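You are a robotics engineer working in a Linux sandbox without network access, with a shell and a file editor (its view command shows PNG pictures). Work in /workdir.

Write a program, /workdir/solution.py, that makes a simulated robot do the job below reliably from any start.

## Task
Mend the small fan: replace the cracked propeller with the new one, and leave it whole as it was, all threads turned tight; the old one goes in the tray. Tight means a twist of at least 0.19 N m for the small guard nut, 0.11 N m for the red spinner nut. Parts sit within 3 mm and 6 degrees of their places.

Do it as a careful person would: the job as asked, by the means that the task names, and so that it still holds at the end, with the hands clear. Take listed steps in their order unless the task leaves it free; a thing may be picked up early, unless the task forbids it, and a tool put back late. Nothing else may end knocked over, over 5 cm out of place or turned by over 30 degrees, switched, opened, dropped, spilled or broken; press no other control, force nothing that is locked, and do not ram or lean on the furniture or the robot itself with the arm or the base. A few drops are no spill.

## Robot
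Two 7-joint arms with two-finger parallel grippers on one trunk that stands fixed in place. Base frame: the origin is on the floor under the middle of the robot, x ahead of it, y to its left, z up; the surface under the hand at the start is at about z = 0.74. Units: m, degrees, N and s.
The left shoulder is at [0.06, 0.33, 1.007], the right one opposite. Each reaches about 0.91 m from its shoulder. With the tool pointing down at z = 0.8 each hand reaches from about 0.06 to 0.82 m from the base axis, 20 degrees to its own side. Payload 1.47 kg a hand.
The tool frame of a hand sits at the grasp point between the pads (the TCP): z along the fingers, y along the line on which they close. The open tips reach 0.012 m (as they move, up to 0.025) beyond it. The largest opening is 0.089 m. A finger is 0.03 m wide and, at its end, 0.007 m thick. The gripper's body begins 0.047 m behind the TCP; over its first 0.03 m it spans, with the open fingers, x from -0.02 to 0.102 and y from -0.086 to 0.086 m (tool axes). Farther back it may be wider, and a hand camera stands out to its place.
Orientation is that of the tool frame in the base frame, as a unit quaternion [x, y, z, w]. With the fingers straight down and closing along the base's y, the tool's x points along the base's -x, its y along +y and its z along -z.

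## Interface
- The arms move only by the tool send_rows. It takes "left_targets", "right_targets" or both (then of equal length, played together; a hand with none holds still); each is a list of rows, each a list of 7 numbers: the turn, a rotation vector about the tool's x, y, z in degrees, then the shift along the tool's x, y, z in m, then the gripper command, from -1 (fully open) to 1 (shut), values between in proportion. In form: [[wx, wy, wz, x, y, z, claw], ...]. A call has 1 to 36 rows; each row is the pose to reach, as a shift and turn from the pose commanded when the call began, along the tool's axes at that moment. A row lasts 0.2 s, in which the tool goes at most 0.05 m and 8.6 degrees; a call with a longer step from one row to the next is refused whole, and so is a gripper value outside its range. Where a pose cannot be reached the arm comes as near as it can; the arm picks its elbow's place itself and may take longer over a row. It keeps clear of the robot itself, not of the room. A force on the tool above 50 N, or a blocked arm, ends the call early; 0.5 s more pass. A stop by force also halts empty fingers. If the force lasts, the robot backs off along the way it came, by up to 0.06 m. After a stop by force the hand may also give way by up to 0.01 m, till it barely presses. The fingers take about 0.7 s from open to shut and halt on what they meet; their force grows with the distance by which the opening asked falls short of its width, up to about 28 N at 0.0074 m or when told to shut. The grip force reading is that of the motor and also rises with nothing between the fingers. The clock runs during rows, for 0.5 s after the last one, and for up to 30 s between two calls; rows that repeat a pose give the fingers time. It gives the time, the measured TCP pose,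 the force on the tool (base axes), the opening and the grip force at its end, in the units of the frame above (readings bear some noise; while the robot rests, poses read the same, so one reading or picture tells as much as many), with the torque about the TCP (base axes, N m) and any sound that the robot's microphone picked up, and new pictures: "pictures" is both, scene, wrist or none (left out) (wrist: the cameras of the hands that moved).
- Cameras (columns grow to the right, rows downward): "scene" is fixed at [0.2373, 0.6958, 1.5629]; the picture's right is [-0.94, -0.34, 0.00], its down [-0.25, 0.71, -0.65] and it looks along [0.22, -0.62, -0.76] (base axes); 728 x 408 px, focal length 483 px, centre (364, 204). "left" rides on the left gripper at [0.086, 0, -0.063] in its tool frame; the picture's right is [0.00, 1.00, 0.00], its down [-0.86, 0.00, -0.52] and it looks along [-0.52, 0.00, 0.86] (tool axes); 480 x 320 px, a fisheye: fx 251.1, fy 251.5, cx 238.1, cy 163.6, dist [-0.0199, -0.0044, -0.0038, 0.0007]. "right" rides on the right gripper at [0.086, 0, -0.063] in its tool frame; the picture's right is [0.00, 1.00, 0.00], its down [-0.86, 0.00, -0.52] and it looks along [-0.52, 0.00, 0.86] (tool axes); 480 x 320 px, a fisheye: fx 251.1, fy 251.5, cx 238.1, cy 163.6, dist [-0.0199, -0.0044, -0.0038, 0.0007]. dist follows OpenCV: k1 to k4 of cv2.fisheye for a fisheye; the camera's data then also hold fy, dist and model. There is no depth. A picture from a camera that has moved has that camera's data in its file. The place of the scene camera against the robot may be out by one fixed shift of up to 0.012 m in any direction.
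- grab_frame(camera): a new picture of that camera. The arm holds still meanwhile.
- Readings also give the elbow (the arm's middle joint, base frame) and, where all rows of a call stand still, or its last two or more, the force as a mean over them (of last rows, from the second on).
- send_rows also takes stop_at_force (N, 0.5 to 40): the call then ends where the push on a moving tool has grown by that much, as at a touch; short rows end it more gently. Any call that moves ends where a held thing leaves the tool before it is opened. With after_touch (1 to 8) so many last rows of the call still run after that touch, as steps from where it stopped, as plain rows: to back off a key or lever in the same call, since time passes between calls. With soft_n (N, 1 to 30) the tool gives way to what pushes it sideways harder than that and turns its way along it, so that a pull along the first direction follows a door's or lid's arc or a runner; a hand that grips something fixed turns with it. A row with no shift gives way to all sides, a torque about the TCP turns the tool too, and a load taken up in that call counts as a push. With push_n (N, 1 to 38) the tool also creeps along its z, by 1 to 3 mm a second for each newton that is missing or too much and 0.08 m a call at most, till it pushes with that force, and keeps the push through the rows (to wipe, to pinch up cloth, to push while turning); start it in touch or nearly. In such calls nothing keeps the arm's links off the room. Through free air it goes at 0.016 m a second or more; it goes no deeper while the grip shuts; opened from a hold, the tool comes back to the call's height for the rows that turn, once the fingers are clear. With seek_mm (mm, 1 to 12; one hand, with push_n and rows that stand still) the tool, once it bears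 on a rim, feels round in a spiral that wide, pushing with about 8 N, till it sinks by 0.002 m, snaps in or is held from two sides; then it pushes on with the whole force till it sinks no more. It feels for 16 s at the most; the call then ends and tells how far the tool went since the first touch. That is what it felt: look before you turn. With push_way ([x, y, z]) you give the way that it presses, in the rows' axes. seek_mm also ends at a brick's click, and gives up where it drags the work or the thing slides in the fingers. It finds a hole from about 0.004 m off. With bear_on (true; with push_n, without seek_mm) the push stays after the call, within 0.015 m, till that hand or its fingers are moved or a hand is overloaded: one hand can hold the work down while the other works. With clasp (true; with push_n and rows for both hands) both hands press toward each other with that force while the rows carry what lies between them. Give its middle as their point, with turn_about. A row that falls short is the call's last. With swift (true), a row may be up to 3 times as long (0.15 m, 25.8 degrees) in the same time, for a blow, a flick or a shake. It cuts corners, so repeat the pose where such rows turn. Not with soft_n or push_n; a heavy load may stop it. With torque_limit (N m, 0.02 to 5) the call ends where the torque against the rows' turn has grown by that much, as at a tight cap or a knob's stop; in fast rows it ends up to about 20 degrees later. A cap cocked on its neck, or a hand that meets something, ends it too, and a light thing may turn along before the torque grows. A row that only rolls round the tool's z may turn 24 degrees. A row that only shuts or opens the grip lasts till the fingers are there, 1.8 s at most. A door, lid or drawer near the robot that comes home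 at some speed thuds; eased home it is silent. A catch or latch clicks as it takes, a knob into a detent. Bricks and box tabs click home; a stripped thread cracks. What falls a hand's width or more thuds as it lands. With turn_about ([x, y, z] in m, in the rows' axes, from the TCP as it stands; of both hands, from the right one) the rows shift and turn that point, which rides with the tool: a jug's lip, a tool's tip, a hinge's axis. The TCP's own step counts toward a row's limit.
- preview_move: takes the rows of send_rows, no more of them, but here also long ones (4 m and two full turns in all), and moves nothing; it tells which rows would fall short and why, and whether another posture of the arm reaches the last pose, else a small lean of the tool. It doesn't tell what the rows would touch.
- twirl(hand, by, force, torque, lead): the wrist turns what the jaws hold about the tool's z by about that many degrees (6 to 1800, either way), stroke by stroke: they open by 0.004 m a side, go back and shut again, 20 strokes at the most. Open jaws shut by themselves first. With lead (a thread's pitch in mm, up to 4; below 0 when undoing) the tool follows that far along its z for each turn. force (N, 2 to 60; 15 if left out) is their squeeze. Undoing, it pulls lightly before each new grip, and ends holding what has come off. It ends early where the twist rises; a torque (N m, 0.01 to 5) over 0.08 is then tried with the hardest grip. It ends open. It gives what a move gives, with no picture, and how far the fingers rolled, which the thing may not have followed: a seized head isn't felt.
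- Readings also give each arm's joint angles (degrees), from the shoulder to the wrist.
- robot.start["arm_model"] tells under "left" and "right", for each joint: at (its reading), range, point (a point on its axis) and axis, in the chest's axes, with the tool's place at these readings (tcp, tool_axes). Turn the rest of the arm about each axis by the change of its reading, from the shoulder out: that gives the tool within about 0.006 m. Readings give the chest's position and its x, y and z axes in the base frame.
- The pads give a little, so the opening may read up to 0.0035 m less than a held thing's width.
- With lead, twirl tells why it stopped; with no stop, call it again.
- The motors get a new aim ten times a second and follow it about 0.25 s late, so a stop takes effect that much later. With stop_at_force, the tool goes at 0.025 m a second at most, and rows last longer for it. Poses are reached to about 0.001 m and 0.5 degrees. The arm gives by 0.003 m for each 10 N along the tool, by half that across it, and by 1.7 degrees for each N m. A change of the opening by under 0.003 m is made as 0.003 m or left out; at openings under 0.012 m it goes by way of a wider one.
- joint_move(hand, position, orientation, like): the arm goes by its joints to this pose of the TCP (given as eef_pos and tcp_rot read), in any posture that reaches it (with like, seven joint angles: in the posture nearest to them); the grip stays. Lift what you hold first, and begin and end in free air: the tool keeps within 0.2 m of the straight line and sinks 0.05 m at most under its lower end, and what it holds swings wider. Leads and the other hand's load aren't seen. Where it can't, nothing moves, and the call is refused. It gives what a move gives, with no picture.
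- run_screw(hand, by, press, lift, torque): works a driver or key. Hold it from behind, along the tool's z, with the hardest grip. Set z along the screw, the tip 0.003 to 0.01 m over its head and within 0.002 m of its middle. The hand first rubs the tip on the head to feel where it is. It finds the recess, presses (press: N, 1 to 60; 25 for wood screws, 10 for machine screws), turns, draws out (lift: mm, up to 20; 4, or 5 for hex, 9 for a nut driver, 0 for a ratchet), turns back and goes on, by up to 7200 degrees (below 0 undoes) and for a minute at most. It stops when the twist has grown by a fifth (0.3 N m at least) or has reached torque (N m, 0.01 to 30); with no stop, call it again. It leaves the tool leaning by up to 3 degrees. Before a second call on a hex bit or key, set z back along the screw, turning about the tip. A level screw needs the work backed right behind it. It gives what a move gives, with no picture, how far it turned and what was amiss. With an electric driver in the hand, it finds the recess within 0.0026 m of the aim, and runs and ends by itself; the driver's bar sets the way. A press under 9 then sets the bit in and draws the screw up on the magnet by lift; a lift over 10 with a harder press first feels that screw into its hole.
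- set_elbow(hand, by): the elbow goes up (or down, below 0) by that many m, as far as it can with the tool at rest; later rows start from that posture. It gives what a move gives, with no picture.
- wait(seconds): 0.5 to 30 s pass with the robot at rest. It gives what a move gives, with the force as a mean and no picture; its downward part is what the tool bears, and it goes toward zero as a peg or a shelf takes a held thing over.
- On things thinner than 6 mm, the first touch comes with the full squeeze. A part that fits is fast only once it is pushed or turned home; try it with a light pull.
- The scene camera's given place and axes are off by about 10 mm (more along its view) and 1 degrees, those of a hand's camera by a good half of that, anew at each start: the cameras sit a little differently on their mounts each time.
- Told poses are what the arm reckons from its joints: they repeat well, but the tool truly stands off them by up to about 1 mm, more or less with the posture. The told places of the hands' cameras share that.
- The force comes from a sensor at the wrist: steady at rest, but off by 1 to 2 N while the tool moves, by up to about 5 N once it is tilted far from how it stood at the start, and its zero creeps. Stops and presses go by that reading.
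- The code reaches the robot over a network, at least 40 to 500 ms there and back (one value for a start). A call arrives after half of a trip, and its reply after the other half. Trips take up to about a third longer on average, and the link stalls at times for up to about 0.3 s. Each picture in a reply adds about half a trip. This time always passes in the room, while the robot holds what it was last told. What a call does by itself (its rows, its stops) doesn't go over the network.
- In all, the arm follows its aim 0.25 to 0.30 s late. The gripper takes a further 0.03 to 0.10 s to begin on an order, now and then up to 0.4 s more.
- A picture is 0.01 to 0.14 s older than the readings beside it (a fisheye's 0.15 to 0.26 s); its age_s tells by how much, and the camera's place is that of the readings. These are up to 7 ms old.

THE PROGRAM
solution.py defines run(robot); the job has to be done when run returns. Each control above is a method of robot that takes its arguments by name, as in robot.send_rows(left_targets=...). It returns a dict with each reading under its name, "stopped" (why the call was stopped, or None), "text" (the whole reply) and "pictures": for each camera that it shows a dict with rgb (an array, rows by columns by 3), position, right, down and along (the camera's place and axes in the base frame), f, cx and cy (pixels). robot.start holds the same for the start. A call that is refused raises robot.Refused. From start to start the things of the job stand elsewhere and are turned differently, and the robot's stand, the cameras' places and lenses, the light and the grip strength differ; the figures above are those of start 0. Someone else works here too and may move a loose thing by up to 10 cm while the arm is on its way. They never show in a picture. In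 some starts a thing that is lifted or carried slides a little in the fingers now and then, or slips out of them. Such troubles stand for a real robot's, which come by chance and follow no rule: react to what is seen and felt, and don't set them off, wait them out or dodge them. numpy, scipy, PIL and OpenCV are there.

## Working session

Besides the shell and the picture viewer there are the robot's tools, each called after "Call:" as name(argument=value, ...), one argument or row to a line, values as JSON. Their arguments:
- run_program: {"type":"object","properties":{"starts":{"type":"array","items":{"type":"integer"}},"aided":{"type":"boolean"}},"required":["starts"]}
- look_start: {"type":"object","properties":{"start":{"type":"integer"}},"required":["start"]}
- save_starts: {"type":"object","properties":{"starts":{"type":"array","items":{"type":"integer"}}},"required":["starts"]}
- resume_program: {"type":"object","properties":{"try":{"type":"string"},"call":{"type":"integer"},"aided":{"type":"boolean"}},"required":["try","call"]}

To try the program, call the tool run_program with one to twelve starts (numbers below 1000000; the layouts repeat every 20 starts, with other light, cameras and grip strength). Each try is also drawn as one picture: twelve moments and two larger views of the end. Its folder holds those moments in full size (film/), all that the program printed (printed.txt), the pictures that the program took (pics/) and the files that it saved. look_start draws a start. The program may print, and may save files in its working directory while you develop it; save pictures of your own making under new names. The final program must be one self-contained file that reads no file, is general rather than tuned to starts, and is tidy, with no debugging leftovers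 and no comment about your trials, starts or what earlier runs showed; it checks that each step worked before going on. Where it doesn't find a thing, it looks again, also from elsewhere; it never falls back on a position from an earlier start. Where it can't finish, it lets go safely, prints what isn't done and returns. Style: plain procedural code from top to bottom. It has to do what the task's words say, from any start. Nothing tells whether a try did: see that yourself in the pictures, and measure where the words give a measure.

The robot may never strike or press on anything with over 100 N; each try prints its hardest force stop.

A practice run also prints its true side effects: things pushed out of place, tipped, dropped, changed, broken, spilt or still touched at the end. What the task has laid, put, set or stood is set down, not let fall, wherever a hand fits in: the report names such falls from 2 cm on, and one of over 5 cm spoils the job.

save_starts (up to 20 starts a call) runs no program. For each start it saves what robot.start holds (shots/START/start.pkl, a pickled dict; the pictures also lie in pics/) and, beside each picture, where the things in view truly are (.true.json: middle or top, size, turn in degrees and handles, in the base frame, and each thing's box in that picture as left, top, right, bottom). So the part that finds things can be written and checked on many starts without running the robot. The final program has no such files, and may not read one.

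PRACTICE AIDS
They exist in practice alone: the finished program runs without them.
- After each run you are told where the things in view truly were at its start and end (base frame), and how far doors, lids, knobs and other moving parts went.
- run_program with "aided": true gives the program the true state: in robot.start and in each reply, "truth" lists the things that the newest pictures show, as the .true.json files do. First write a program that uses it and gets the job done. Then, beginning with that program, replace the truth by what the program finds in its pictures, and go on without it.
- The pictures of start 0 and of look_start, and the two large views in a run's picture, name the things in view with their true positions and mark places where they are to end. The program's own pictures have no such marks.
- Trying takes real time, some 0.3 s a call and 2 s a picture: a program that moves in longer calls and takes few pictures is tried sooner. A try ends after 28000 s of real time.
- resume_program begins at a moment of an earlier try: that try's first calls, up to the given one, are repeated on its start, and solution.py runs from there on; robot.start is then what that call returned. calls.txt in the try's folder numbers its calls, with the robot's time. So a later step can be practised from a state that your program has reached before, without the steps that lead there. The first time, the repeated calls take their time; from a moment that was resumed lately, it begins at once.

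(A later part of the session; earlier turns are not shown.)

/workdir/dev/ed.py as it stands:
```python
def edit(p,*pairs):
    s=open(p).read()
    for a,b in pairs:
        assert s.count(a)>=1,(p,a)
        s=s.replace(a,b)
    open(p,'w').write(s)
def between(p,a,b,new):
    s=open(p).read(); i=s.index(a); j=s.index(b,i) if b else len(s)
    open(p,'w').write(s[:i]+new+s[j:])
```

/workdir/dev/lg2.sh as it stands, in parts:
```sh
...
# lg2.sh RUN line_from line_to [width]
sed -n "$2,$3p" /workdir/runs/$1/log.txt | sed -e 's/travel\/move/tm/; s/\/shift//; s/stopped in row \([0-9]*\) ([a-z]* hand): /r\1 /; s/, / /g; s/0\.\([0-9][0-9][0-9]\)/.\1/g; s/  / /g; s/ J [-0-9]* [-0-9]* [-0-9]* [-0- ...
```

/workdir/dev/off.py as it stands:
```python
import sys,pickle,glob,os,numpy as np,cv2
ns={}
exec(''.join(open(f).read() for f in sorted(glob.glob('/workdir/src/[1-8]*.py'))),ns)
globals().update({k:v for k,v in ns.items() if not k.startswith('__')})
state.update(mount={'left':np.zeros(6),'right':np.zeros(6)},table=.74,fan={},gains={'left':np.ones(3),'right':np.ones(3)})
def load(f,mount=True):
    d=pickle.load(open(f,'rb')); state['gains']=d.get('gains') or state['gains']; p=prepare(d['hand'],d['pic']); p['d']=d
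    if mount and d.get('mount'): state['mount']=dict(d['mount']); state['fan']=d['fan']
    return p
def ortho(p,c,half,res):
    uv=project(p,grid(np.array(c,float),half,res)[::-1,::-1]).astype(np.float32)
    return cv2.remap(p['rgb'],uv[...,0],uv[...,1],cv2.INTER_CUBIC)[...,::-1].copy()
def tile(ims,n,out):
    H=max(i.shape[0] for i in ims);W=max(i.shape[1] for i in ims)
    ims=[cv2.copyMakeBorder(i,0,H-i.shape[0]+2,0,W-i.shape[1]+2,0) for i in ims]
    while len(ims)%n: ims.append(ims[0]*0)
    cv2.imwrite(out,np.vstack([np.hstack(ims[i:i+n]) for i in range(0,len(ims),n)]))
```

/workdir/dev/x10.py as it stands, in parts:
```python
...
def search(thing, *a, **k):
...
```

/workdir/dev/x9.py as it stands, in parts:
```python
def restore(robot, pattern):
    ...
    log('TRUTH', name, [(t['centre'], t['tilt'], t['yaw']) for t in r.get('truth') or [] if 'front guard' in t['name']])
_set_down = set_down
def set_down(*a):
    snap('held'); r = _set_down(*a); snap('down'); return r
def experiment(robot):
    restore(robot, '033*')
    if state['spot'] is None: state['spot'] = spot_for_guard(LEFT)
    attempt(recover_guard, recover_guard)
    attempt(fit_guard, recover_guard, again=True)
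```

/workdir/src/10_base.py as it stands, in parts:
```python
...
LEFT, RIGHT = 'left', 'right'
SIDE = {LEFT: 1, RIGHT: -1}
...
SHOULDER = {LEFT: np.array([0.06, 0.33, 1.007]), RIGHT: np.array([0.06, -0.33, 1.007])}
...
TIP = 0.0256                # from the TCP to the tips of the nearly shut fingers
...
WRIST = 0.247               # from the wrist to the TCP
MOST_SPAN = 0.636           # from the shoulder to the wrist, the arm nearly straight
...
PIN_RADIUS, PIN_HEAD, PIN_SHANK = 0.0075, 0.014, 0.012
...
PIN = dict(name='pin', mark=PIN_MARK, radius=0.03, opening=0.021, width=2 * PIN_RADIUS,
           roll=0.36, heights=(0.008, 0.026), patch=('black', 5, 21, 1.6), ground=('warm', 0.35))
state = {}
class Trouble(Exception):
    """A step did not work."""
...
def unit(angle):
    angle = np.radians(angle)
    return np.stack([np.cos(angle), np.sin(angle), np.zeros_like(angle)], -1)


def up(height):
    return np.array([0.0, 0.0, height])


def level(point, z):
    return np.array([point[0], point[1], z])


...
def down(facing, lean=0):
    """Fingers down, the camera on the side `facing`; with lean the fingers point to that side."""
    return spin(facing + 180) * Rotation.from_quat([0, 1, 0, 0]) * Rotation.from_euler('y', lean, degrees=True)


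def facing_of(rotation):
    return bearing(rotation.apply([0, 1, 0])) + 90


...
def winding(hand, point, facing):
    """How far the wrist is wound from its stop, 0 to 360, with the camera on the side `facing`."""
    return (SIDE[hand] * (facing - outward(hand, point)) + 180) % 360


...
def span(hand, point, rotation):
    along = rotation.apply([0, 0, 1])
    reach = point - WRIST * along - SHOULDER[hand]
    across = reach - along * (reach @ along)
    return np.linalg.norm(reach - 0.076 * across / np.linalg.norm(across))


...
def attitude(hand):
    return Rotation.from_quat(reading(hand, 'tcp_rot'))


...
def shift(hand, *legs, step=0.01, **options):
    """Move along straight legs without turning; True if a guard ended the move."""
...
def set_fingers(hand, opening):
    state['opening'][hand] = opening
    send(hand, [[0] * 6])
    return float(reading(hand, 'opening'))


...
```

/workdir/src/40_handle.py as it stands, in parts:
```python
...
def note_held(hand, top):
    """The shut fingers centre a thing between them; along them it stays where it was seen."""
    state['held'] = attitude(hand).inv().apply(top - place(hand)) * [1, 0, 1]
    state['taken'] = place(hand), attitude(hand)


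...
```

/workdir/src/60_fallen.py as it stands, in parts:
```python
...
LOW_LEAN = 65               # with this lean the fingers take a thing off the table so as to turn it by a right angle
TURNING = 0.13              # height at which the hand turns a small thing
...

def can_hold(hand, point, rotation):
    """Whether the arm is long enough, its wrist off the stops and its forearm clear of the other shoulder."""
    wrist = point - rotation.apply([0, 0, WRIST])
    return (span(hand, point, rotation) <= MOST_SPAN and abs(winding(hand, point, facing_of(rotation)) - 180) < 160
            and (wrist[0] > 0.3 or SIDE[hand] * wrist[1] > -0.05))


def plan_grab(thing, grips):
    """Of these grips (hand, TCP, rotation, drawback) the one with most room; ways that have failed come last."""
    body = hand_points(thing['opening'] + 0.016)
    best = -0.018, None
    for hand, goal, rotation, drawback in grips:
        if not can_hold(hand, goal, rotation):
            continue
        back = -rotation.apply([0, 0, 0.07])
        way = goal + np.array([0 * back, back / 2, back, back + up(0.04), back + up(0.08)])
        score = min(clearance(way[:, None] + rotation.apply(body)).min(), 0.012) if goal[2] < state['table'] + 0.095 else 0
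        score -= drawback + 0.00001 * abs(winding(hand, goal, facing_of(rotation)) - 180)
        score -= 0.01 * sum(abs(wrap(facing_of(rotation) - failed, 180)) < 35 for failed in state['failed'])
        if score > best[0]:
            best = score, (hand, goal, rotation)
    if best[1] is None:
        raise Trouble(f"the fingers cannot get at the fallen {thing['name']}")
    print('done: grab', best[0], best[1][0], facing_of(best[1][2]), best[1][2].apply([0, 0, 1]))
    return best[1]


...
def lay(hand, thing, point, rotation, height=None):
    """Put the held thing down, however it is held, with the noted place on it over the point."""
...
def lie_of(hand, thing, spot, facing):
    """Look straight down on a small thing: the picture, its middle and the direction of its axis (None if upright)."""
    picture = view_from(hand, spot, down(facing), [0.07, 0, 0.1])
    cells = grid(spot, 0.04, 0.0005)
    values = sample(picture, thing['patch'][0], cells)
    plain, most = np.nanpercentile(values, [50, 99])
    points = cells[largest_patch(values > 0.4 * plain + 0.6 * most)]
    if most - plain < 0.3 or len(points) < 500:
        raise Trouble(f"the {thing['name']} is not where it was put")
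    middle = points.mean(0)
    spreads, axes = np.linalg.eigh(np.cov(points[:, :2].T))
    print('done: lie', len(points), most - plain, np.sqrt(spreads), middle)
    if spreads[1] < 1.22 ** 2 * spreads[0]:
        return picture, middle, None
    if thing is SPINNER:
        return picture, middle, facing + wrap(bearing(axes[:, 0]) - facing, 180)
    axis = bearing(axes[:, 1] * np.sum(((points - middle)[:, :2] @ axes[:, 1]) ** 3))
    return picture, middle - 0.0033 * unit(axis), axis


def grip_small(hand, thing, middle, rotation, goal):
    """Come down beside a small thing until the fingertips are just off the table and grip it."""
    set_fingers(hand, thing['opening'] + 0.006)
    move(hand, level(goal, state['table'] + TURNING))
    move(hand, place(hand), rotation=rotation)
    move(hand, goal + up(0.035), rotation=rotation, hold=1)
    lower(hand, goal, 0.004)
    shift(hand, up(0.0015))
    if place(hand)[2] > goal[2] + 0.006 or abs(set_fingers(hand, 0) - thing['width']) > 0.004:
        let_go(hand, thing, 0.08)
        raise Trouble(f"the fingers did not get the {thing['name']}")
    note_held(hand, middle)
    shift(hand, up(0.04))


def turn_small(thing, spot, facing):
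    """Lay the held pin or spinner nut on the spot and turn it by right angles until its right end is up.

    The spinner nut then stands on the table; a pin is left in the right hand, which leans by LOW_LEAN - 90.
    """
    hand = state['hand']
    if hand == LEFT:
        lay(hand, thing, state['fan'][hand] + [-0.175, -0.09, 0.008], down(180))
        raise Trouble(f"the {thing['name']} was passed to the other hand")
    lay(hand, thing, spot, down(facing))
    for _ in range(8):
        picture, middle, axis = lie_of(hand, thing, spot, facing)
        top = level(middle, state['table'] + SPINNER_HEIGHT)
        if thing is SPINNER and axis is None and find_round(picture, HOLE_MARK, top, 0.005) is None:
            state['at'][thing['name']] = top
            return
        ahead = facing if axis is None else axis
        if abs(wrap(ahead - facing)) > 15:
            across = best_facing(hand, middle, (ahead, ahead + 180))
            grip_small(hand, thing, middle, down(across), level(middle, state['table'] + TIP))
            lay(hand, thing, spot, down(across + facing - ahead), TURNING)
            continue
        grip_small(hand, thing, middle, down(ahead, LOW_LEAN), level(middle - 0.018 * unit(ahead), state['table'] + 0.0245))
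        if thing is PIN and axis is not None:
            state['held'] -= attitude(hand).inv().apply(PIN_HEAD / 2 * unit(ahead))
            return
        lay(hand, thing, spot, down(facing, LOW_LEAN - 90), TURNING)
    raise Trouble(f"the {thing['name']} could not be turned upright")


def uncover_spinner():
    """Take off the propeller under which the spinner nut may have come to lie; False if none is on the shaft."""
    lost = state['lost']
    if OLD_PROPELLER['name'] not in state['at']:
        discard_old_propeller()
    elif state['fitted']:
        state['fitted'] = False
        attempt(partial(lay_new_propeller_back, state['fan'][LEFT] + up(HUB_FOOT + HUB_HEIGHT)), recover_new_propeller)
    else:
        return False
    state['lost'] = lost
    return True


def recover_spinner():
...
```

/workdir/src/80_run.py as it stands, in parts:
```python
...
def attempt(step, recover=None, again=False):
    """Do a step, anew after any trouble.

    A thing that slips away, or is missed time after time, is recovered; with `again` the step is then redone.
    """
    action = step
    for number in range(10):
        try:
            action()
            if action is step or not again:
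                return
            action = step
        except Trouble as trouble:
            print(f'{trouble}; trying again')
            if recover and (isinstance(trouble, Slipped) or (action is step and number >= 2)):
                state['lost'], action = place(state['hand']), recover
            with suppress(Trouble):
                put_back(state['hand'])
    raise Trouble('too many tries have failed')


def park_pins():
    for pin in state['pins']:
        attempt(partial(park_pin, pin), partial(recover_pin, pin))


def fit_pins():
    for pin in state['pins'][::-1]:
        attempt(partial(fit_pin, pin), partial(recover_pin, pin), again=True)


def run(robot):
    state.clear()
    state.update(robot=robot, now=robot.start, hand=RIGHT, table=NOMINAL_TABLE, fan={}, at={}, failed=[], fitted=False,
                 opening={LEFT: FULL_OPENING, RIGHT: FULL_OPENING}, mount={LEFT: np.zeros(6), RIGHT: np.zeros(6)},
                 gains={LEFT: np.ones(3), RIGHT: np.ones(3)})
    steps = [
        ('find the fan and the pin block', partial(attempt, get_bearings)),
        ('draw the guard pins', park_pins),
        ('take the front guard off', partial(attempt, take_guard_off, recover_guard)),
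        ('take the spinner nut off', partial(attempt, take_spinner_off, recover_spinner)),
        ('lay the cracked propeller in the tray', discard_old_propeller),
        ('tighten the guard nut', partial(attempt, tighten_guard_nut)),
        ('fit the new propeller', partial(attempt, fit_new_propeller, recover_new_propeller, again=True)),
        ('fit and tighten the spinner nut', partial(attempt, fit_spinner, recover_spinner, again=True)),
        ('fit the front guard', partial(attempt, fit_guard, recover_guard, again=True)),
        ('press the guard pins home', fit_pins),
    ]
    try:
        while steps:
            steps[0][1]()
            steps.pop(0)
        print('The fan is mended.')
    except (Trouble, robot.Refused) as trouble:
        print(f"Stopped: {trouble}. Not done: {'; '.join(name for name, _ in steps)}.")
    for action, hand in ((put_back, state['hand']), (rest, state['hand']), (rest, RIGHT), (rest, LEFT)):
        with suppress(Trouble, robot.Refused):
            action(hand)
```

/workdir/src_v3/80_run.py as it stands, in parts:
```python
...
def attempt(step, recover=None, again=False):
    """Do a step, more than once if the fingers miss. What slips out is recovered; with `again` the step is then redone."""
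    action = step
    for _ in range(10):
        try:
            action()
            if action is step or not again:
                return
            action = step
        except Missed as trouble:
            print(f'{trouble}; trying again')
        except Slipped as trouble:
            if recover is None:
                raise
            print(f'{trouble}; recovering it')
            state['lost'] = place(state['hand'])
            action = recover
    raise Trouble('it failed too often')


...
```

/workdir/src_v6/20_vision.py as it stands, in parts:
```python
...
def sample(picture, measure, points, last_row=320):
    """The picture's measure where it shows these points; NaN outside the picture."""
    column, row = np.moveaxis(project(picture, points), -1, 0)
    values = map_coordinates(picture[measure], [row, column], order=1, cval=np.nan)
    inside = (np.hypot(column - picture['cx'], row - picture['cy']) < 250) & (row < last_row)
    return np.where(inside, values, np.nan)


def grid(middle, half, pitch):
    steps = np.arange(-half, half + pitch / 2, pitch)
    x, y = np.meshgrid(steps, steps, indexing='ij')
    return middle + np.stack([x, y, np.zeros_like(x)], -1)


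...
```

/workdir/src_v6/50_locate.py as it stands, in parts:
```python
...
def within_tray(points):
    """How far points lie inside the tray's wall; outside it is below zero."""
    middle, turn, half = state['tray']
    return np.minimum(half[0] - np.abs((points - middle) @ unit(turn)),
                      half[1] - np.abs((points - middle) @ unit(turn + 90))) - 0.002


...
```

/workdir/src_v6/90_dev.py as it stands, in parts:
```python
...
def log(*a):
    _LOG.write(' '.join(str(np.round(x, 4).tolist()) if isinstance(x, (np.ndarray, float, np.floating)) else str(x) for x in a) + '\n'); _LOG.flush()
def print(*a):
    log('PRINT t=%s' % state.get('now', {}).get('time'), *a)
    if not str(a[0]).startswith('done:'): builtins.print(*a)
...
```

```bash
cd /workdir; for r in 206 207 208; do echo == $r; grep -E "^(LOST|SEARCH)|done: (upright|grab)|INJECTED|take_off_lug/set_fingers.*w 0.0[012]" runs/037_start$r/log.txt | sed -e 's/PRINT t=[0-9.]* done: //; s/, / /g; s/ fac.* w / w /; s/ J .*//' | awk '!seen[$0]++' | cut -c1-130 | head -22; done
```

```text
== 206
#63 t101.8 R park_pins/park_pin/shift  p [0.6368 -0.019 0.9225] w 0.0267
upright pin [0.0002 0.0006 0.0219] -5.072999954223633 -5.809500217437744
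#119 t191.4 R park_pins/park_pin/shift  p [0.4394 0.0951 0.9343] w 0.0267
LOST pin [-0.0659 0.114 0.1953]
SEARCH pin true [-0.7403 0.4559 -0.732] tilt 90 err None
== 207
#62 t91.7 L park_pins/park_pin/shift  p [0.7297 0.0295 0.9368] w 0.0267
LOST pin [0.1248 0.0008 0.1982]
SEARCH pin true [0.1221 0.0363 0.008] tilt 90 err [-0.0003 0.0035 -0.001]
grab -0.0037 left 270.0 [-0.0 -0.9063 -0.4226]
LOST pin [-0.1757 -0.0892 0.0084]
SEARCH pin true [-0.1519 -0.0907 0.013] tilt 180 err [0.0003 -0.0015 -0.006]
grab 0.0098 right 90.0 [0.0 0.4226 -0.9063]
#234 t408.9 R park_pins/park_pin/shift  p [0.5397 0.1429 0.922] w 0.0267
LOST pin [-0.0652 0.1142 0.1834]
SEARCH pin true [-0.0569 0.2563 0.008] tilt 90 err None
== 208
#63 t111.3 L park_pins/park_pin  p [0.6895 0.0255 0.9391] w 0.0268
LOST pin [0.1344 -0.0045 0.2003]
SEARCH pin true [0.1479 -0.091 0.008] tilt 90 err [-0.0015 0.0025 -0.0011]
grab 0.0093 right -75.0 [-0.1215 0.4535 -0.8829]
#196 t383.8 R park_pins/park_pin/shift  p [0.4891 0.1434 0.9341] w 0.0268
LOST pin [-0.066 0.1134 0.1953]
SEARCH pin true [-0.0031 0.156 0.008] tilt 90 err [0.0031 0.0024 -0.0011]
grab 0.0056 left 60.0 [-0.2347 -0.4066 -0.8829]
LOST pin [-0.1745 -0.0909 0.0081]
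SEARCH pin true [-0.1731 -0.089 0.008] tilt 90 err [-0.0044 0.0011 -0.0011]
grab 0.0117 right 75.0 [0.0 0.0 -1.0]
#379 t766.1 R park_pins/park_pin  p [0.4825 -0.095 0.9383] w 0.0268
LOST pin [-0.0726 -0.125 0.1995]
SEARCH pin true [-0.0361 -0.12 0.008] tilt 90 err [0.0055 0.001 -0.0011]
grab 0.003 right 60.0 [0.4532 0.7849 -0.4226]
#514 t1044.2 R fit_pins/fit_pin/insert_pin/move  p [0.4899 -0.0844 0.9319] w 0.0268
LOST pin [-0.0652 -0.1144 0.1931]
SEARCH pin true [-0.0001 -0.421 0.008] tilt 90 err [0.0039 0.0036 -0.0011]
grab 0.0115 right 45.0 [0.0 0.0 -1.0]
LOST pin [-0.138 -0.472 0.008]
SEARCH pin true [-0.1931 -0.381 0.008] tilt 90 err [0.0041 -0.004 -0.0011]
grab 0.012 right -0.0 [0.0 0.0 -1.0]
```

```bash
cd /workdir; cat > /tmp/e2.py <<'E'
import sys; sys.path.insert(0,'dev')
from ed import *
edit('src/80_run.py',('''            action = step
        except Trouble as trouble:
''','''            action = step
        except Missing:
            raise
        except Trouble as trouble:
'''))
between('src/80_run.py','def park_pins','def run(','''def park_pins():
    """Stand the pins in the block. One that gets lost may lie under the new propeller and is looked for later."""
    for pin in state['pins']:
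        try:
            attempt(partial(park_pin, pin), partial(recover_pin, pin))
        except Missing:
            if 'grip' not in pin:
                raise
            pin['lost'] = state['lost']


def fit_pins():
    for pin in sorted(state['pins'][::-1], key=lambda pin: 'lost' in pin):
        recover = partial(recover_pin, pin)
        if 'lost' in pin:
            state['lost'] = pin['lost']
            attempt(recover, recover)
        attempt(partial(fit_pin, pin), recover, again=True)


''')
s=open('dev/x9.py').read()
s=s.replace("failed=[],","failed=[], fitted=False,")
open('dev/x9.py','w').write(s)
open('dev/x12.py','w').write(s[:s.index('_set_down =')]+'''
def experiment(robot):
    restore(robot, '036*')
    pin = state['pins'][0]
    import re
    run = '036_start200' if state['fan'][RIGHT][0] < .5 else '036_start202'
    L = open('/workdir/runs/%s/log.txt' % run).read().split('INJECTED')[0].split('\\n')
    pin['grip'] = np.array(eval(re.search(r' p (\\[.*?\\])', [l for l in L if 'grip_pin/set_fingers' in l][-1]).group(1)))
    attempt(partial(recover_pin, pin), partial(recover_pin, pin))
''')
E
python /tmp/e2.py; dev/build.sh dev x12; for r in 200 202; do grep wait runs/036_start$r/calls.txt | head -1; done
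```

```text
1860 solution.py
64 126.8 s wait
63 101.6 s wait
```

Call:
resume_program(
  try="036_start200",
  call=64,
  aided=true,
)

```text
start 200: the program ran to its end; ended at 549 s after 196 calls; force stops 0; side effects: none; picture: runs/038_start200/film.png
truly, at the start (base frame, m): new propeller middle [0.4, 0.251, 0.757], turned -138.0 degrees; small front guard middle [0.465, -0.07, 0.9], turned -90.0 degrees; small rear guard middle [0.465, -0.07, 0.855], turned -90.0 degrees; small guard nut middle [0.455, -0.07, 0.842], turned -90.0 degrees; red spinner nut middle [0.455, -0.07, 0.9], turned -90.0 degrees; black guard pin middle [0.582, -0.07, 0.876], turned -90.0 degrees; black guard pin middle [0.391, 0.04, 0.876], turned -90.0 degrees; black guard pin middle [0.392, -0.18, 0.876], turned -90.0 degrees; cracked propeller middle [0.455, -0.08, 0.874], turned -90.0 degrees; guard scrap top [0.458, -0.363, 0.744], turned -109.0 degrees; tray middle [0.458, -0.363, 0.755], turned -109.0 degrees
truly, at the end (base frame, m): new propeller middle [0.4, 0.251, 0.757], turned -138.0 degrees; small front guard middle [0.464, -0.07, 0.9], turned -90.0 degrees; small rear guard middle [0.465, -0.07, 0.855], turned -90.0 degrees; small guard nut middle [0.455, -0.07, 0.842], turned -90.0 degrees; red spinner nut middle [0.455, -0.07, 0.9], turned -90.0 degrees; black guard pin middle [0.294, -0.254, 0.757], turned -62.0 degrees; black guard pin middle [0.391, 0.04, 0.876], turned -90.0 degrees; black guard pin middle [0.392, -0.18, 0.876], turned -90.0 degrees; cracked propeller middle [0.455, -0.08, 0.874], turned -90.0 degrees; guard scrap top [0.458, -0.363, 0.744], turned -109.0 degrees; tray middle [0.458, -0.363, 0.755], turned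 -109.0 degrees; yellow cross screwdriver middle [0.519, 0.625, 0.848], turned 83.0 degrees; rubber cord bush middle [0.385, 0.62, 0.755], turned -90.0 degrees; red fibre washer middle [0.31, 0.68, 0.751], turned -90.0 degrees; grey pivot cap middle [0.385, 0.69, 0.747], turned -90.0 degrees; pointer dial middle [0.465, 0.69, 0.751], turned -60.0 degrees
the fingers did not get the pin; trying again
the fingers did not get the pin; trying again
```

Call:
resume_program(
  try="036_start202",
  call=63,
  aided=true,
)

```text
start 202: the program ran to its end; ended at 447 s after 190 calls; force stops 0; side effects: none; picture: runs/039_start202/film.png
truly, at the start (base frame, m): new propeller middle [0.535, 0.351, 0.757], turned -134.0 degrees; small front guard middle [0.565, 0.08, 0.9], turned -90.0 degrees; small rear guard middle [0.565, 0.08, 0.855], turned -90.0 degrees; small guard nut middle [0.555, 0.08, 0.842], turned -90.0 degrees; red spinner nut middle [0.555, 0.08, 0.9], turned -90.0 degrees; black guard pin middle [0.682, 0.08, 0.876], turned -90.0 degrees; black guard pin middle [0.491, 0.19, 0.876], turned -90.0 degrees; black guard pin middle [0.492, -0.03, 0.876], turned -90.0 degrees; cracked propeller middle [0.555, 0.07, 0.874], turned -90.0 degrees; guard scrap top [0.639, -0.139, 0.744], turned -97.0 degrees
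truly, at the end (base frame, m): new propeller middle [0.535, 0.351, 0.757], turned -134.0 degrees; small front guard middle [0.564, 0.08, 0.9], turned -90.0 degrees; small rear guard middle [0.565, 0.08, 0.855], turned -90.0 degrees; small guard nut middle [0.555, 0.08, 0.842], turned -90.0 degrees; red spinner nut middle [0.555, 0.08, 0.9], turned -90.0 degrees; black guard pin middle [0.394, -0.103, 0.757], turned 110.0 degrees; black guard pin middle [0.491, 0.19, 0.876], turned -90.0 degrees; black guard pin middle [0.492, -0.03, 0.876], turned -90.0 degrees; cracked propeller middle [0.555, 0.07, 0.874], turned -90.0 degrees; guard scrap top [0.639, -0.139, 0.744], turned -97.0 degrees; tray middle [0.639, -0.139, 0.755], turned -97.0 degrees; rubber cord bush middle [0.485, 0.77, 0.755], turned -90.0 degrees
the pin was passed to the other hand; trying again
the fingers did not get the pin; trying again
```

```bash
cd /workdir; for r in 038_start200 039_start202 037_start208; do echo == $r; grep -B12 "did not get the pin" runs/$r/log.txt | grep -E "done: lie|grip_small(/lower|/set_fingers| )" | sed -e 's/recover_pin\/turn_small\///; s/park_pins\///; s/fit_pins\///; s/\/shift//; s/, / /g; s/ J [-0-9]* [-0-9]* [-0-9]* [-0-9]*//; s/ Tz [-0-9.]*//; s/stopped in row//' | cut -c1-150; done; grep -h "done: lie" runs/03[6-9]*/log.txt | awk '{print $5,$6,$7,$8}' | tr '\n' ';' | cut -c1-1500
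```

```text
== 038_start200
PRINT t=209.3 done: lie 7473 0.317 [0.0116 0.0155] [0.6727 -0.522 0.7467]
#45 t211.3 R grip_small/set_fingers  p [0.6726 -0.4419 0.8472] fac -106.9 tilt 0.1 F [-0.2 0.4 0.1] w 0.0289 
#49 t219.8 R grip_small/lower  p [0.6722 -0.5246 0.7698] fac -87.6 tilt 0.3 F [0.0 0.1 0.3] w 0.0289 
#50 t221.8 R grip_small/lower  p [0.6728 -0.526 0.7652] fac -87.6 tilt 0.3 F [-0.2 0.0 0.6] w 0.0257 [' 5 (right hand): TOUCH']
#52 t224.8 R grip_small/set_fingers  p [0.6728 -0.5259 0.7662] fac -87.6 tilt 0.3 F [-0.2 0.2 0.3] w 0.0 
PRINT t=335.8 done: lie 674 1.5989 [0.0035 0.0038] [0.6702 -0.4463 0.7467]
#101 t338.3 R grip_small/set_fingers  p [0.6555 -0.5139 0.8469] fac 79.3 tilt 0.3 F [-0.2 -0.1 0.3] w 0.0257 
#105 t347.4 R grip_small/lower  p [0.667 -0.4645 0.7691] fac 78.8 tilt 65.1 F [0.3 -0.2 0.3] w 0.0257 
#106 t349.6 R grip_small/lower  p [0.6672 -0.4646 0.7646] fac 78.8 tilt 65.2 F [0.3 -0.1 1.1] w 0.0257 [' 6 (right hand): TOUCH']
#108 t352.4 R grip_small/set_fingers  p [0.6671 -0.4646 0.7654] fac 78.9 tilt 65.1 F [0.3 0.0 0.2] w 0.0 
== 039_start202
PRINT t=271.1 done: lie 710 1.0064 [0.0037 0.0038] [0.4215 -0.3933 0.7467]
#94 t272.3 R grip_small/set_fingers  p [0.3675 -0.3421 0.8468] fac -44.7 tilt 0.3 F [-0.3 -0.1 0.5] w 0.0288 
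#98 t280.9 R grip_small/lower  p [0.4086 -0.3811 0.7698] fac -45.1 tilt 64.5 F [0.5 1.6 -1.9] w 0.0256 
#99 t282.0 R grip_small/lower  p [0.4097 -0.3809 0.7687] fac -45.1 tilt 64.3 F [0.4 1.6 -1.9] w 0.0256 ['right hand out of reach approached as far as 
== 037_start208
PRINT t=1216.7 done: lie 934 1.4291 [0.0036 0.006] [0.4119 -0.4362 0.7468]
#594 t1218.6 R grip_small/set_fingers  p [0.3745 -0.3863 0.8468] fac -52.0 tilt 0.1 F [0.5 0.2 1.0] w 0.0272 
#598 t1227.7 R grip_small/lower  p [0.4139 -0.4395 0.7697] fac -72.8 tilt 0.2 F [0.3 0.1 1.0] w 0.0272 
#599 t1229.6 R grip_small/lower  p [0.4126 -0.4392 0.7653] fac -72.8 tilt 0.2 F [0.3 0.4 1.1] w 0.0272 [' 5 (right hand): TOUCH']
#601 t1231.9 R grip_small/set_fingers  p [0.4125 -0.4395 0.7664] fac -72.8 tilt 0.2 F [0.1 0.3 0.9] w 0.0 
840 0.5286 [0.0022, 0.012];947 1.503 [0.0034, 0.0062];895 1.6573 [0.0035, 0.0058];935 1.5316 [0.0035, 0.0061];2271 1.0148 [0.0069, 0.0074];1006 1.3417 [0.0036, 0.0062];982 1.4212 [0.0035, 0.0063];1005 1.4589 [0.0036, 0.0063];993 1.4623 [0.0035, 0.0063];2419 0.9116 [0.0063, 0.0079];2894 0.801 [0.0077, 0.0078];967 1.5982 [0.0036, 0.0061];981 1.443 [0.0035, 0.0063];2939 0.6438 [0.0076, 0.008];2012 1.0677 [0.0055, 0.0082];1167 1.0277 [0.0087, 0.0088];957 1.5036 [0.0035, 0.0061];977 1.4946 [0.0035, 0.0062];712 1.046 [0.0037, 0.0039];1019 1.3721 [0.0037, 0.0061];977 1.3243 [0.0036, 0.0061];963 1.376 [0.0035, 0.0062];931 1.4405 [0.0035, 0.0061];962 1.3972 [0.0035, 0.0062];700 1.0486 [0.0037, 0.0038];950 1.3855 [0.0035, 0.0061];934 1.4291 [0.0036, 0.006];924 1.4293 [0.0035, 0.006];963 1.4175 [0.0035, 0.0061];7473 0.317 [0.0116, 0.0155];674 1.5989 [0.0035, 0.0038];656 1.5776 [0.0036, 0.0036];994 1.5183 [0.0035, 0.0063];710 1.0064 [0.0037, 0.0038];690 1.481 [0.0036, 0.0038];1116 1.4022 [0.0038, 0.0063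];
```

```bash
cd /workdir; grep -h -o "out of reach approached.*" runs/03[6-9]*/log.txt | cut -c50-170 | sed 's/row [0-9]*//g' | sort | uniq -c | sort -rn | head -5; cat > /tmp/e3.py <<'E'
import sys; sys.path.insert(0,'dev')
from ed import *
F='src/60_fallen.py'
between(F,'def can_hold','def plan_grab','''def can_hold(hand, point, rotation):
    """Whether the arm is long enough, with its wrist off the stops and clear of the trunk."""
    wrist = point - rotation.apply([0, 0, WRIST])
    roomy = np.linalg.norm(wrist - SHOULDER[hand]) > 0.28 and (wrist[0] > 0.3 or SIDE[hand] * wrist[1] > -0.05)
    return (roomy and span(hand, point, rotation) <= MOST_SPAN
            and abs(winding(hand, point, facing_of(rotation)) - 180) < 160)


''')
edit(F,("            if score > best[0]:\n                best = score, (spot, facing)","            if score > best[0] and can_hold(hand, spot, down(facing, LOW_LEAN)):\n                best = score, (spot, facing)"),
("""    cells = grid(spot, 0.04, 0.0005)
    values = sample(picture, thing['patch'][0], cells)
    plain, most = np.nanpercentile(values, [50, 99])
""","""    cells = grid(spot, 0.07, 0.0005)
    values = np.where(within_tray(cells) < -0.02, sample(picture, thing['patch'][0], cells), np.nan)
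    plain, most = np.nanpercentile(values, [50, 99.6])
"""),("most - plain < 0.3 or","most - plain < 0.42 * thing['patch'][3] or"),
("just off the table and grip it.","just off the table; True if they then grip it."),
("""        raise Trouble(f"the fingers did not get the {thing['name']}")
    note_held(hand, middle)
    shift(hand, up(0.04))
""","""        return False
    note_held(hand, middle)
    shift(hand, up(0.04))
    return True
"""),
("""            grip_small(hand, thing, middle, down(across), level(middle, state['table'] + TIP))
            lay(hand, thing, spot, down(across + facing - ahead), TURNING)
            continue
        grip_small(hand, thing, middle, down(ahead, LOW_LEAN), level(middle - 0.018 * unit(ahead), state['table'] + 0.0245))
        if thing is PIN and axis is not None:
            state['held'] -= attitude(hand).inv().apply(PIN_HEAD / 2 * unit(ahead))
            return
        lay(hand, thing, spot, down(facing, LOW_LEAN - 90), TURNING)
""","""            if grip_small(hand, thing, middle, down(across), up(TIP)):
                lay(hand, thing, spot, down(across + facing - ahead), TURNING)
        elif grip_small(hand, thing, middle, down(ahead, LOW_LEAN), up(0.0245) - 0.018 * unit(ahead)):
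            if thing is PIN and axis is not None:
                state['held'] -= attitude(hand).inv().apply(PIN_HEAD / 2 * unit(ahead))
                return
            lay(hand, thing, spot, down(facing, LOW_LEAN - 90), TURNING)
"""),("def grip_small(hand, thing, middle, rotation, goal):","def grip_small(hand, thing, middle, rotation, offset):"),
("    set_fingers(hand, thing['opening'] + 0.006)\n","    goal = level(middle, state['table']) + offset\n    set_fingers(hand, thing['opening'] + 0.006)\n"),
("    for _ in range(8):\n        picture, middle","    for _ in range(10):\n        picture, middle"))
E
python /tmp/e3.py; python - <<'E'
import sys; sys.path.insert(0,'/workdir/dev')
from off import *
import re
# wrist distance from the shoulder in all leaned poses that were or were not reached
ok=[];bad=[]
for f in glob.glob('runs/0[23]*/log.txt'):
    for l in open(f):
        m=re.search(r' ([LR]) .* p (\[.*?\]) fac (\S+) tilt (6[3-6])',l)
        if m and eval(m.group(2))[2]<.8:
            h={'L':LEFT,'R':RIGHT}[m.group(1)]; w=np.array(eval(m.group(2)))-down(float(m.group(3)),65).apply([0,0,WRIST])
            (bad if 'out of reach' in l else ok).append((round(np.linalg.norm(w-SHOULDER[h]),2),round(w[0],2),round(SIDE[h]*w[1],2)))
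print(sorted(set(map(lambda t:tuple(map(float,t)),ok)))[:12]); print(sorted(set(map(lambda t:tuple(map(float,t)),bad))))
E
dev/build.sh dev x11
```

```text
[(0.19, 0.06, 0.49), (0.21, 0.06, 0.49), (0.21, 0.22, 0.24), (0.22, 0.23, 0.24), (0.22, 0.24, 0.24), (0.23, 0.14, 0.51), (0.23, 0.15, 0.52), (0.23, 0.22, 0.24), (0.23, 0.23, 0.24), (0.23, 0.25, 0.25), (0.24, 0.14, 0.51), (0.24, 0.23, 0.24)]
[(0.22, 0.22, 0.24), (0.26, 0.25, 0.22)]
1895 solution.py
```

```bash
cd /workdir && ls src dev runs | head -100 && wc -l src/*.py && grep -n "def can_hold" -A28 src/*.py && grep -n "def spot_for_turning" -A32 src/*.py
```

```text
dev:
build.sh
cam.py
e1.py
e2.py
e3.py
e4.py
e5.py
e6.py
e7.py
e8.py
e9.py
ed.py
ev1.py
ev2.py
ev3.py
ev4.py
ev5.py
events.py
inhand.py
lay.py
lg.sh
lg2.sh
lib.py
m1.py
m2.py
mk.sh
off.py
s25.py
sheet.py
t1.py
t2.py
t3.py
t4.py
t5.py
t6.py
t7.py
t8.py
t9.py
tr.py
x1.py
x10.py
x11.py
x12.py
x2.py
x3.py
x4.py
x5.py
x6.py
x7.py
x8.py
x9.py

runs:
002_start0
003_start0
004_start0
005_start0
006_start0
007_start0
008_start0
009_start0
010_start1
010_start2
010_start3
010_start4
010_start5
010_start6
010_start7
010_start8
011_start27
012_start27
013_start27
014_start25
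014_start29
014_start30
014_start33
014_start34
014_start35
015_start21
015_start47
016_start20
016_start25
016_start47
017_start25
018_start25
019_start25
020_start25
021_start22
021_start23
021_start29
021_start30
021_start33
021_start47
022_start21
022_start23
022_start25
022_start26
022_start35
022_start47
  324 src/10_base.py
  135 src/20_vision.py
   83 src/30_find.py
  106 src/35_find2.py
  318 src/40_handle.py
  122 src/50_locate.py
  476 src/60_fallen.py
  226 src/80_run.py
   47 src/90_dev.py
 1837 total
src/60_fallen.py:70:def can_hold(hand, point, rotation):
src/60_fallen.py-71-    """Whether the arm is long enough, with its wrist off the stops and clear of the trunk."""
src/60_fallen.py-72-    wrist = point - rotation.apply([0, 0, WRIST])
src/60_fallen.py-73-    roomy = np.linalg.norm(wrist - SHOULDER[hand]) > 0.28 and (wrist[0] > 0.3 or SIDE[hand] * wrist[1] > -0.05)
src/60_fallen.py-74-    return (roomy and span(hand, point, rotation) <= MOST_SPAN
src/60_fallen.py-75-            and abs(winding(hand, point, facing_of(rotation)) - 180) < 160)
src/60_fallen.py-76-
src/60_fallen.py-77-
src/60_fallen.py-78-def plan_grab(thing, grips):
src/60_fallen.py-79-    """Of these grips (hand, TCP, rotation, drawback) the one with most room; ways that have failed come last."""
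src/60_fallen.py-80-    body = hand_points(thing['opening'] + 0.016)
src/60_fallen.py-81-    best = -0.018, None
src/60_fallen.py-82-    for hand, goal, rotation, drawback in grips:
src/60_fallen.py-83-        if not can_hold(hand, goal, rotation):
src/60_fallen.py-84-            continue
src/60_fallen.py-85-        back = -rotation.apply([0, 0, 0.07])
src/60_fallen.py-86-        way = goal + np.array([0 * back, back / 2, back, back + up(0.04), back + up(0.08)])
src/60_fallen.py-87-        score = min(clearance(way[:, None] + rotation.apply(body)).min(), 0.012) if goal[2] < state['table'] + 0.095 else 0
src/60_fallen.py-88-        score -= drawback + 0.00001 * abs(winding(hand, goal, facing_of(rotation)) - 180)
src/60_fallen.py-89-        score -= 0.01 * sum(abs(wrap(facing_of(rotation) - failed, 180)) < 35 for failed in state['failed'])
src/60_fallen.py-90-        if score > best[0]:
src/60_fallen.py-91-            best = score, (hand, goal, rotation)
src/60_fallen.py-92-    if best[1] is None:
src/60_fallen.py-93-        raise Trouble(f"the fingers cannot get at the fallen {thing['name']}")
src/60_fallen.py-94-    print('done: grab', best[0], best[1][0], facing_of(best[1][2]), best[1][2].apply([0, 0, 1]))
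src/60_fallen.py-95-    return best[1]
src/60_fallen.py-96-
src/60_fallen.py-97-
src/60_fallen.py-98-def grips_on_small(point):
src/60_fallen.py:150:def spot_for_turning():
src/60_fallen.py-151-    """A free place for the right hand to turn a small thing, and the way its fingers point when they lie low."""
src/60_fallen.py-152-    hand = work_with(RIGHT)
src/60_fallen.py-153-    fan = state['fan'][hand]
src/60_fallen.py-154-    state['tray'] = locate_tray(hand)
src/60_fallen.py-155-    cells = grid(fan + [0.05, -0.3, 0.008], 0.3, 0.004)
src/60_fallen.py-156-    space = room(list(survey(hand)), cells)[::4, ::4]
src/60_fallen.py-157-    spots = cells[::4, ::4]
src/60_fallen.py-158-    usable = (apart(spots, SHOULDER[hand]) > 0.27) & (apart(spots, SHOULDER[hand]) < 0.62)
src/60_fallen.py-159-    usable &= (space > 0.025) & (gap_to_fan(spots) > 0.07) & (within_tray(spots) < 0)
src/60_fallen.py-160-    best = -np.inf, None
src/60_fallen.py-161-    for spot, free in zip(spots[usable], space[usable]):
src/60_fallen.py-162-        for facing in outward(hand, spot) + np.array([-90, -60, -35, 35, 60, 90]):
src/60_fallen.py-163-            body = np.concatenate([down(facing, lean).apply(hand_points(0.04)) for lean in (LOW_LEAN, 0, LOW_LEAN - 90)])
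src/60_fallen.py-164-            score = min(clearance(spot + up(0.018) + body).min(), 0.04) + min(free, 0.09)
src/60_fallen.py-165-            if score > best[0] and can_hold(hand, spot, down(facing, LOW_LEAN)):
src/60_fallen.py-166-                best = score, (spot, facing)
src/60_fallen.py-167-    if best[1] is None:
src/60_fallen.py-168-        raise Trouble('there is no room to turn a fallen thing')
src/60_fallen.py-169-    print('done: turning spot', best[0], best[1][0] - fan, best[1][1])
src/60_fallen.py-170-    return best[1]
src/60_fallen.py-171-
src/60_fallen.py-172-
src/60_fallen.py-173-def lie_of(hand, thing, spot, facing):
src/60_fallen.py-174-    """Look straight down on a small thing: the picture, its middle and the direction of its axis (None if upright)."""
src/60_fallen.py-175-    picture = view_from(hand, spot, down(facing), [0.07, 0, 0.1])
src/60_fallen.py-176-    cells = grid(spot, 0.07, 0.0005)
src/60_fallen.py-177-    values = np.where(within_tray(cells) < -0.02, sample(picture, thing['patch'][0], cells), np.nan)
src/60_fallen.py-178-    plain, most = np.nanpercentile(values, [50, 99.6])
src/60_fallen.py-179-    points = cells[largest_patch(values > 0.4 * plain + 0.6 * most)]
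src/60_fallen.py-180-    if most - plain < 0.42 * thing['patch'][3] or len(points) < 500:
src/60_fallen.py-181-        raise Trouble(f"the {thing['name']} is not where it was put")
src/60_fallen.py-182-    middle = points.mean(0)
```

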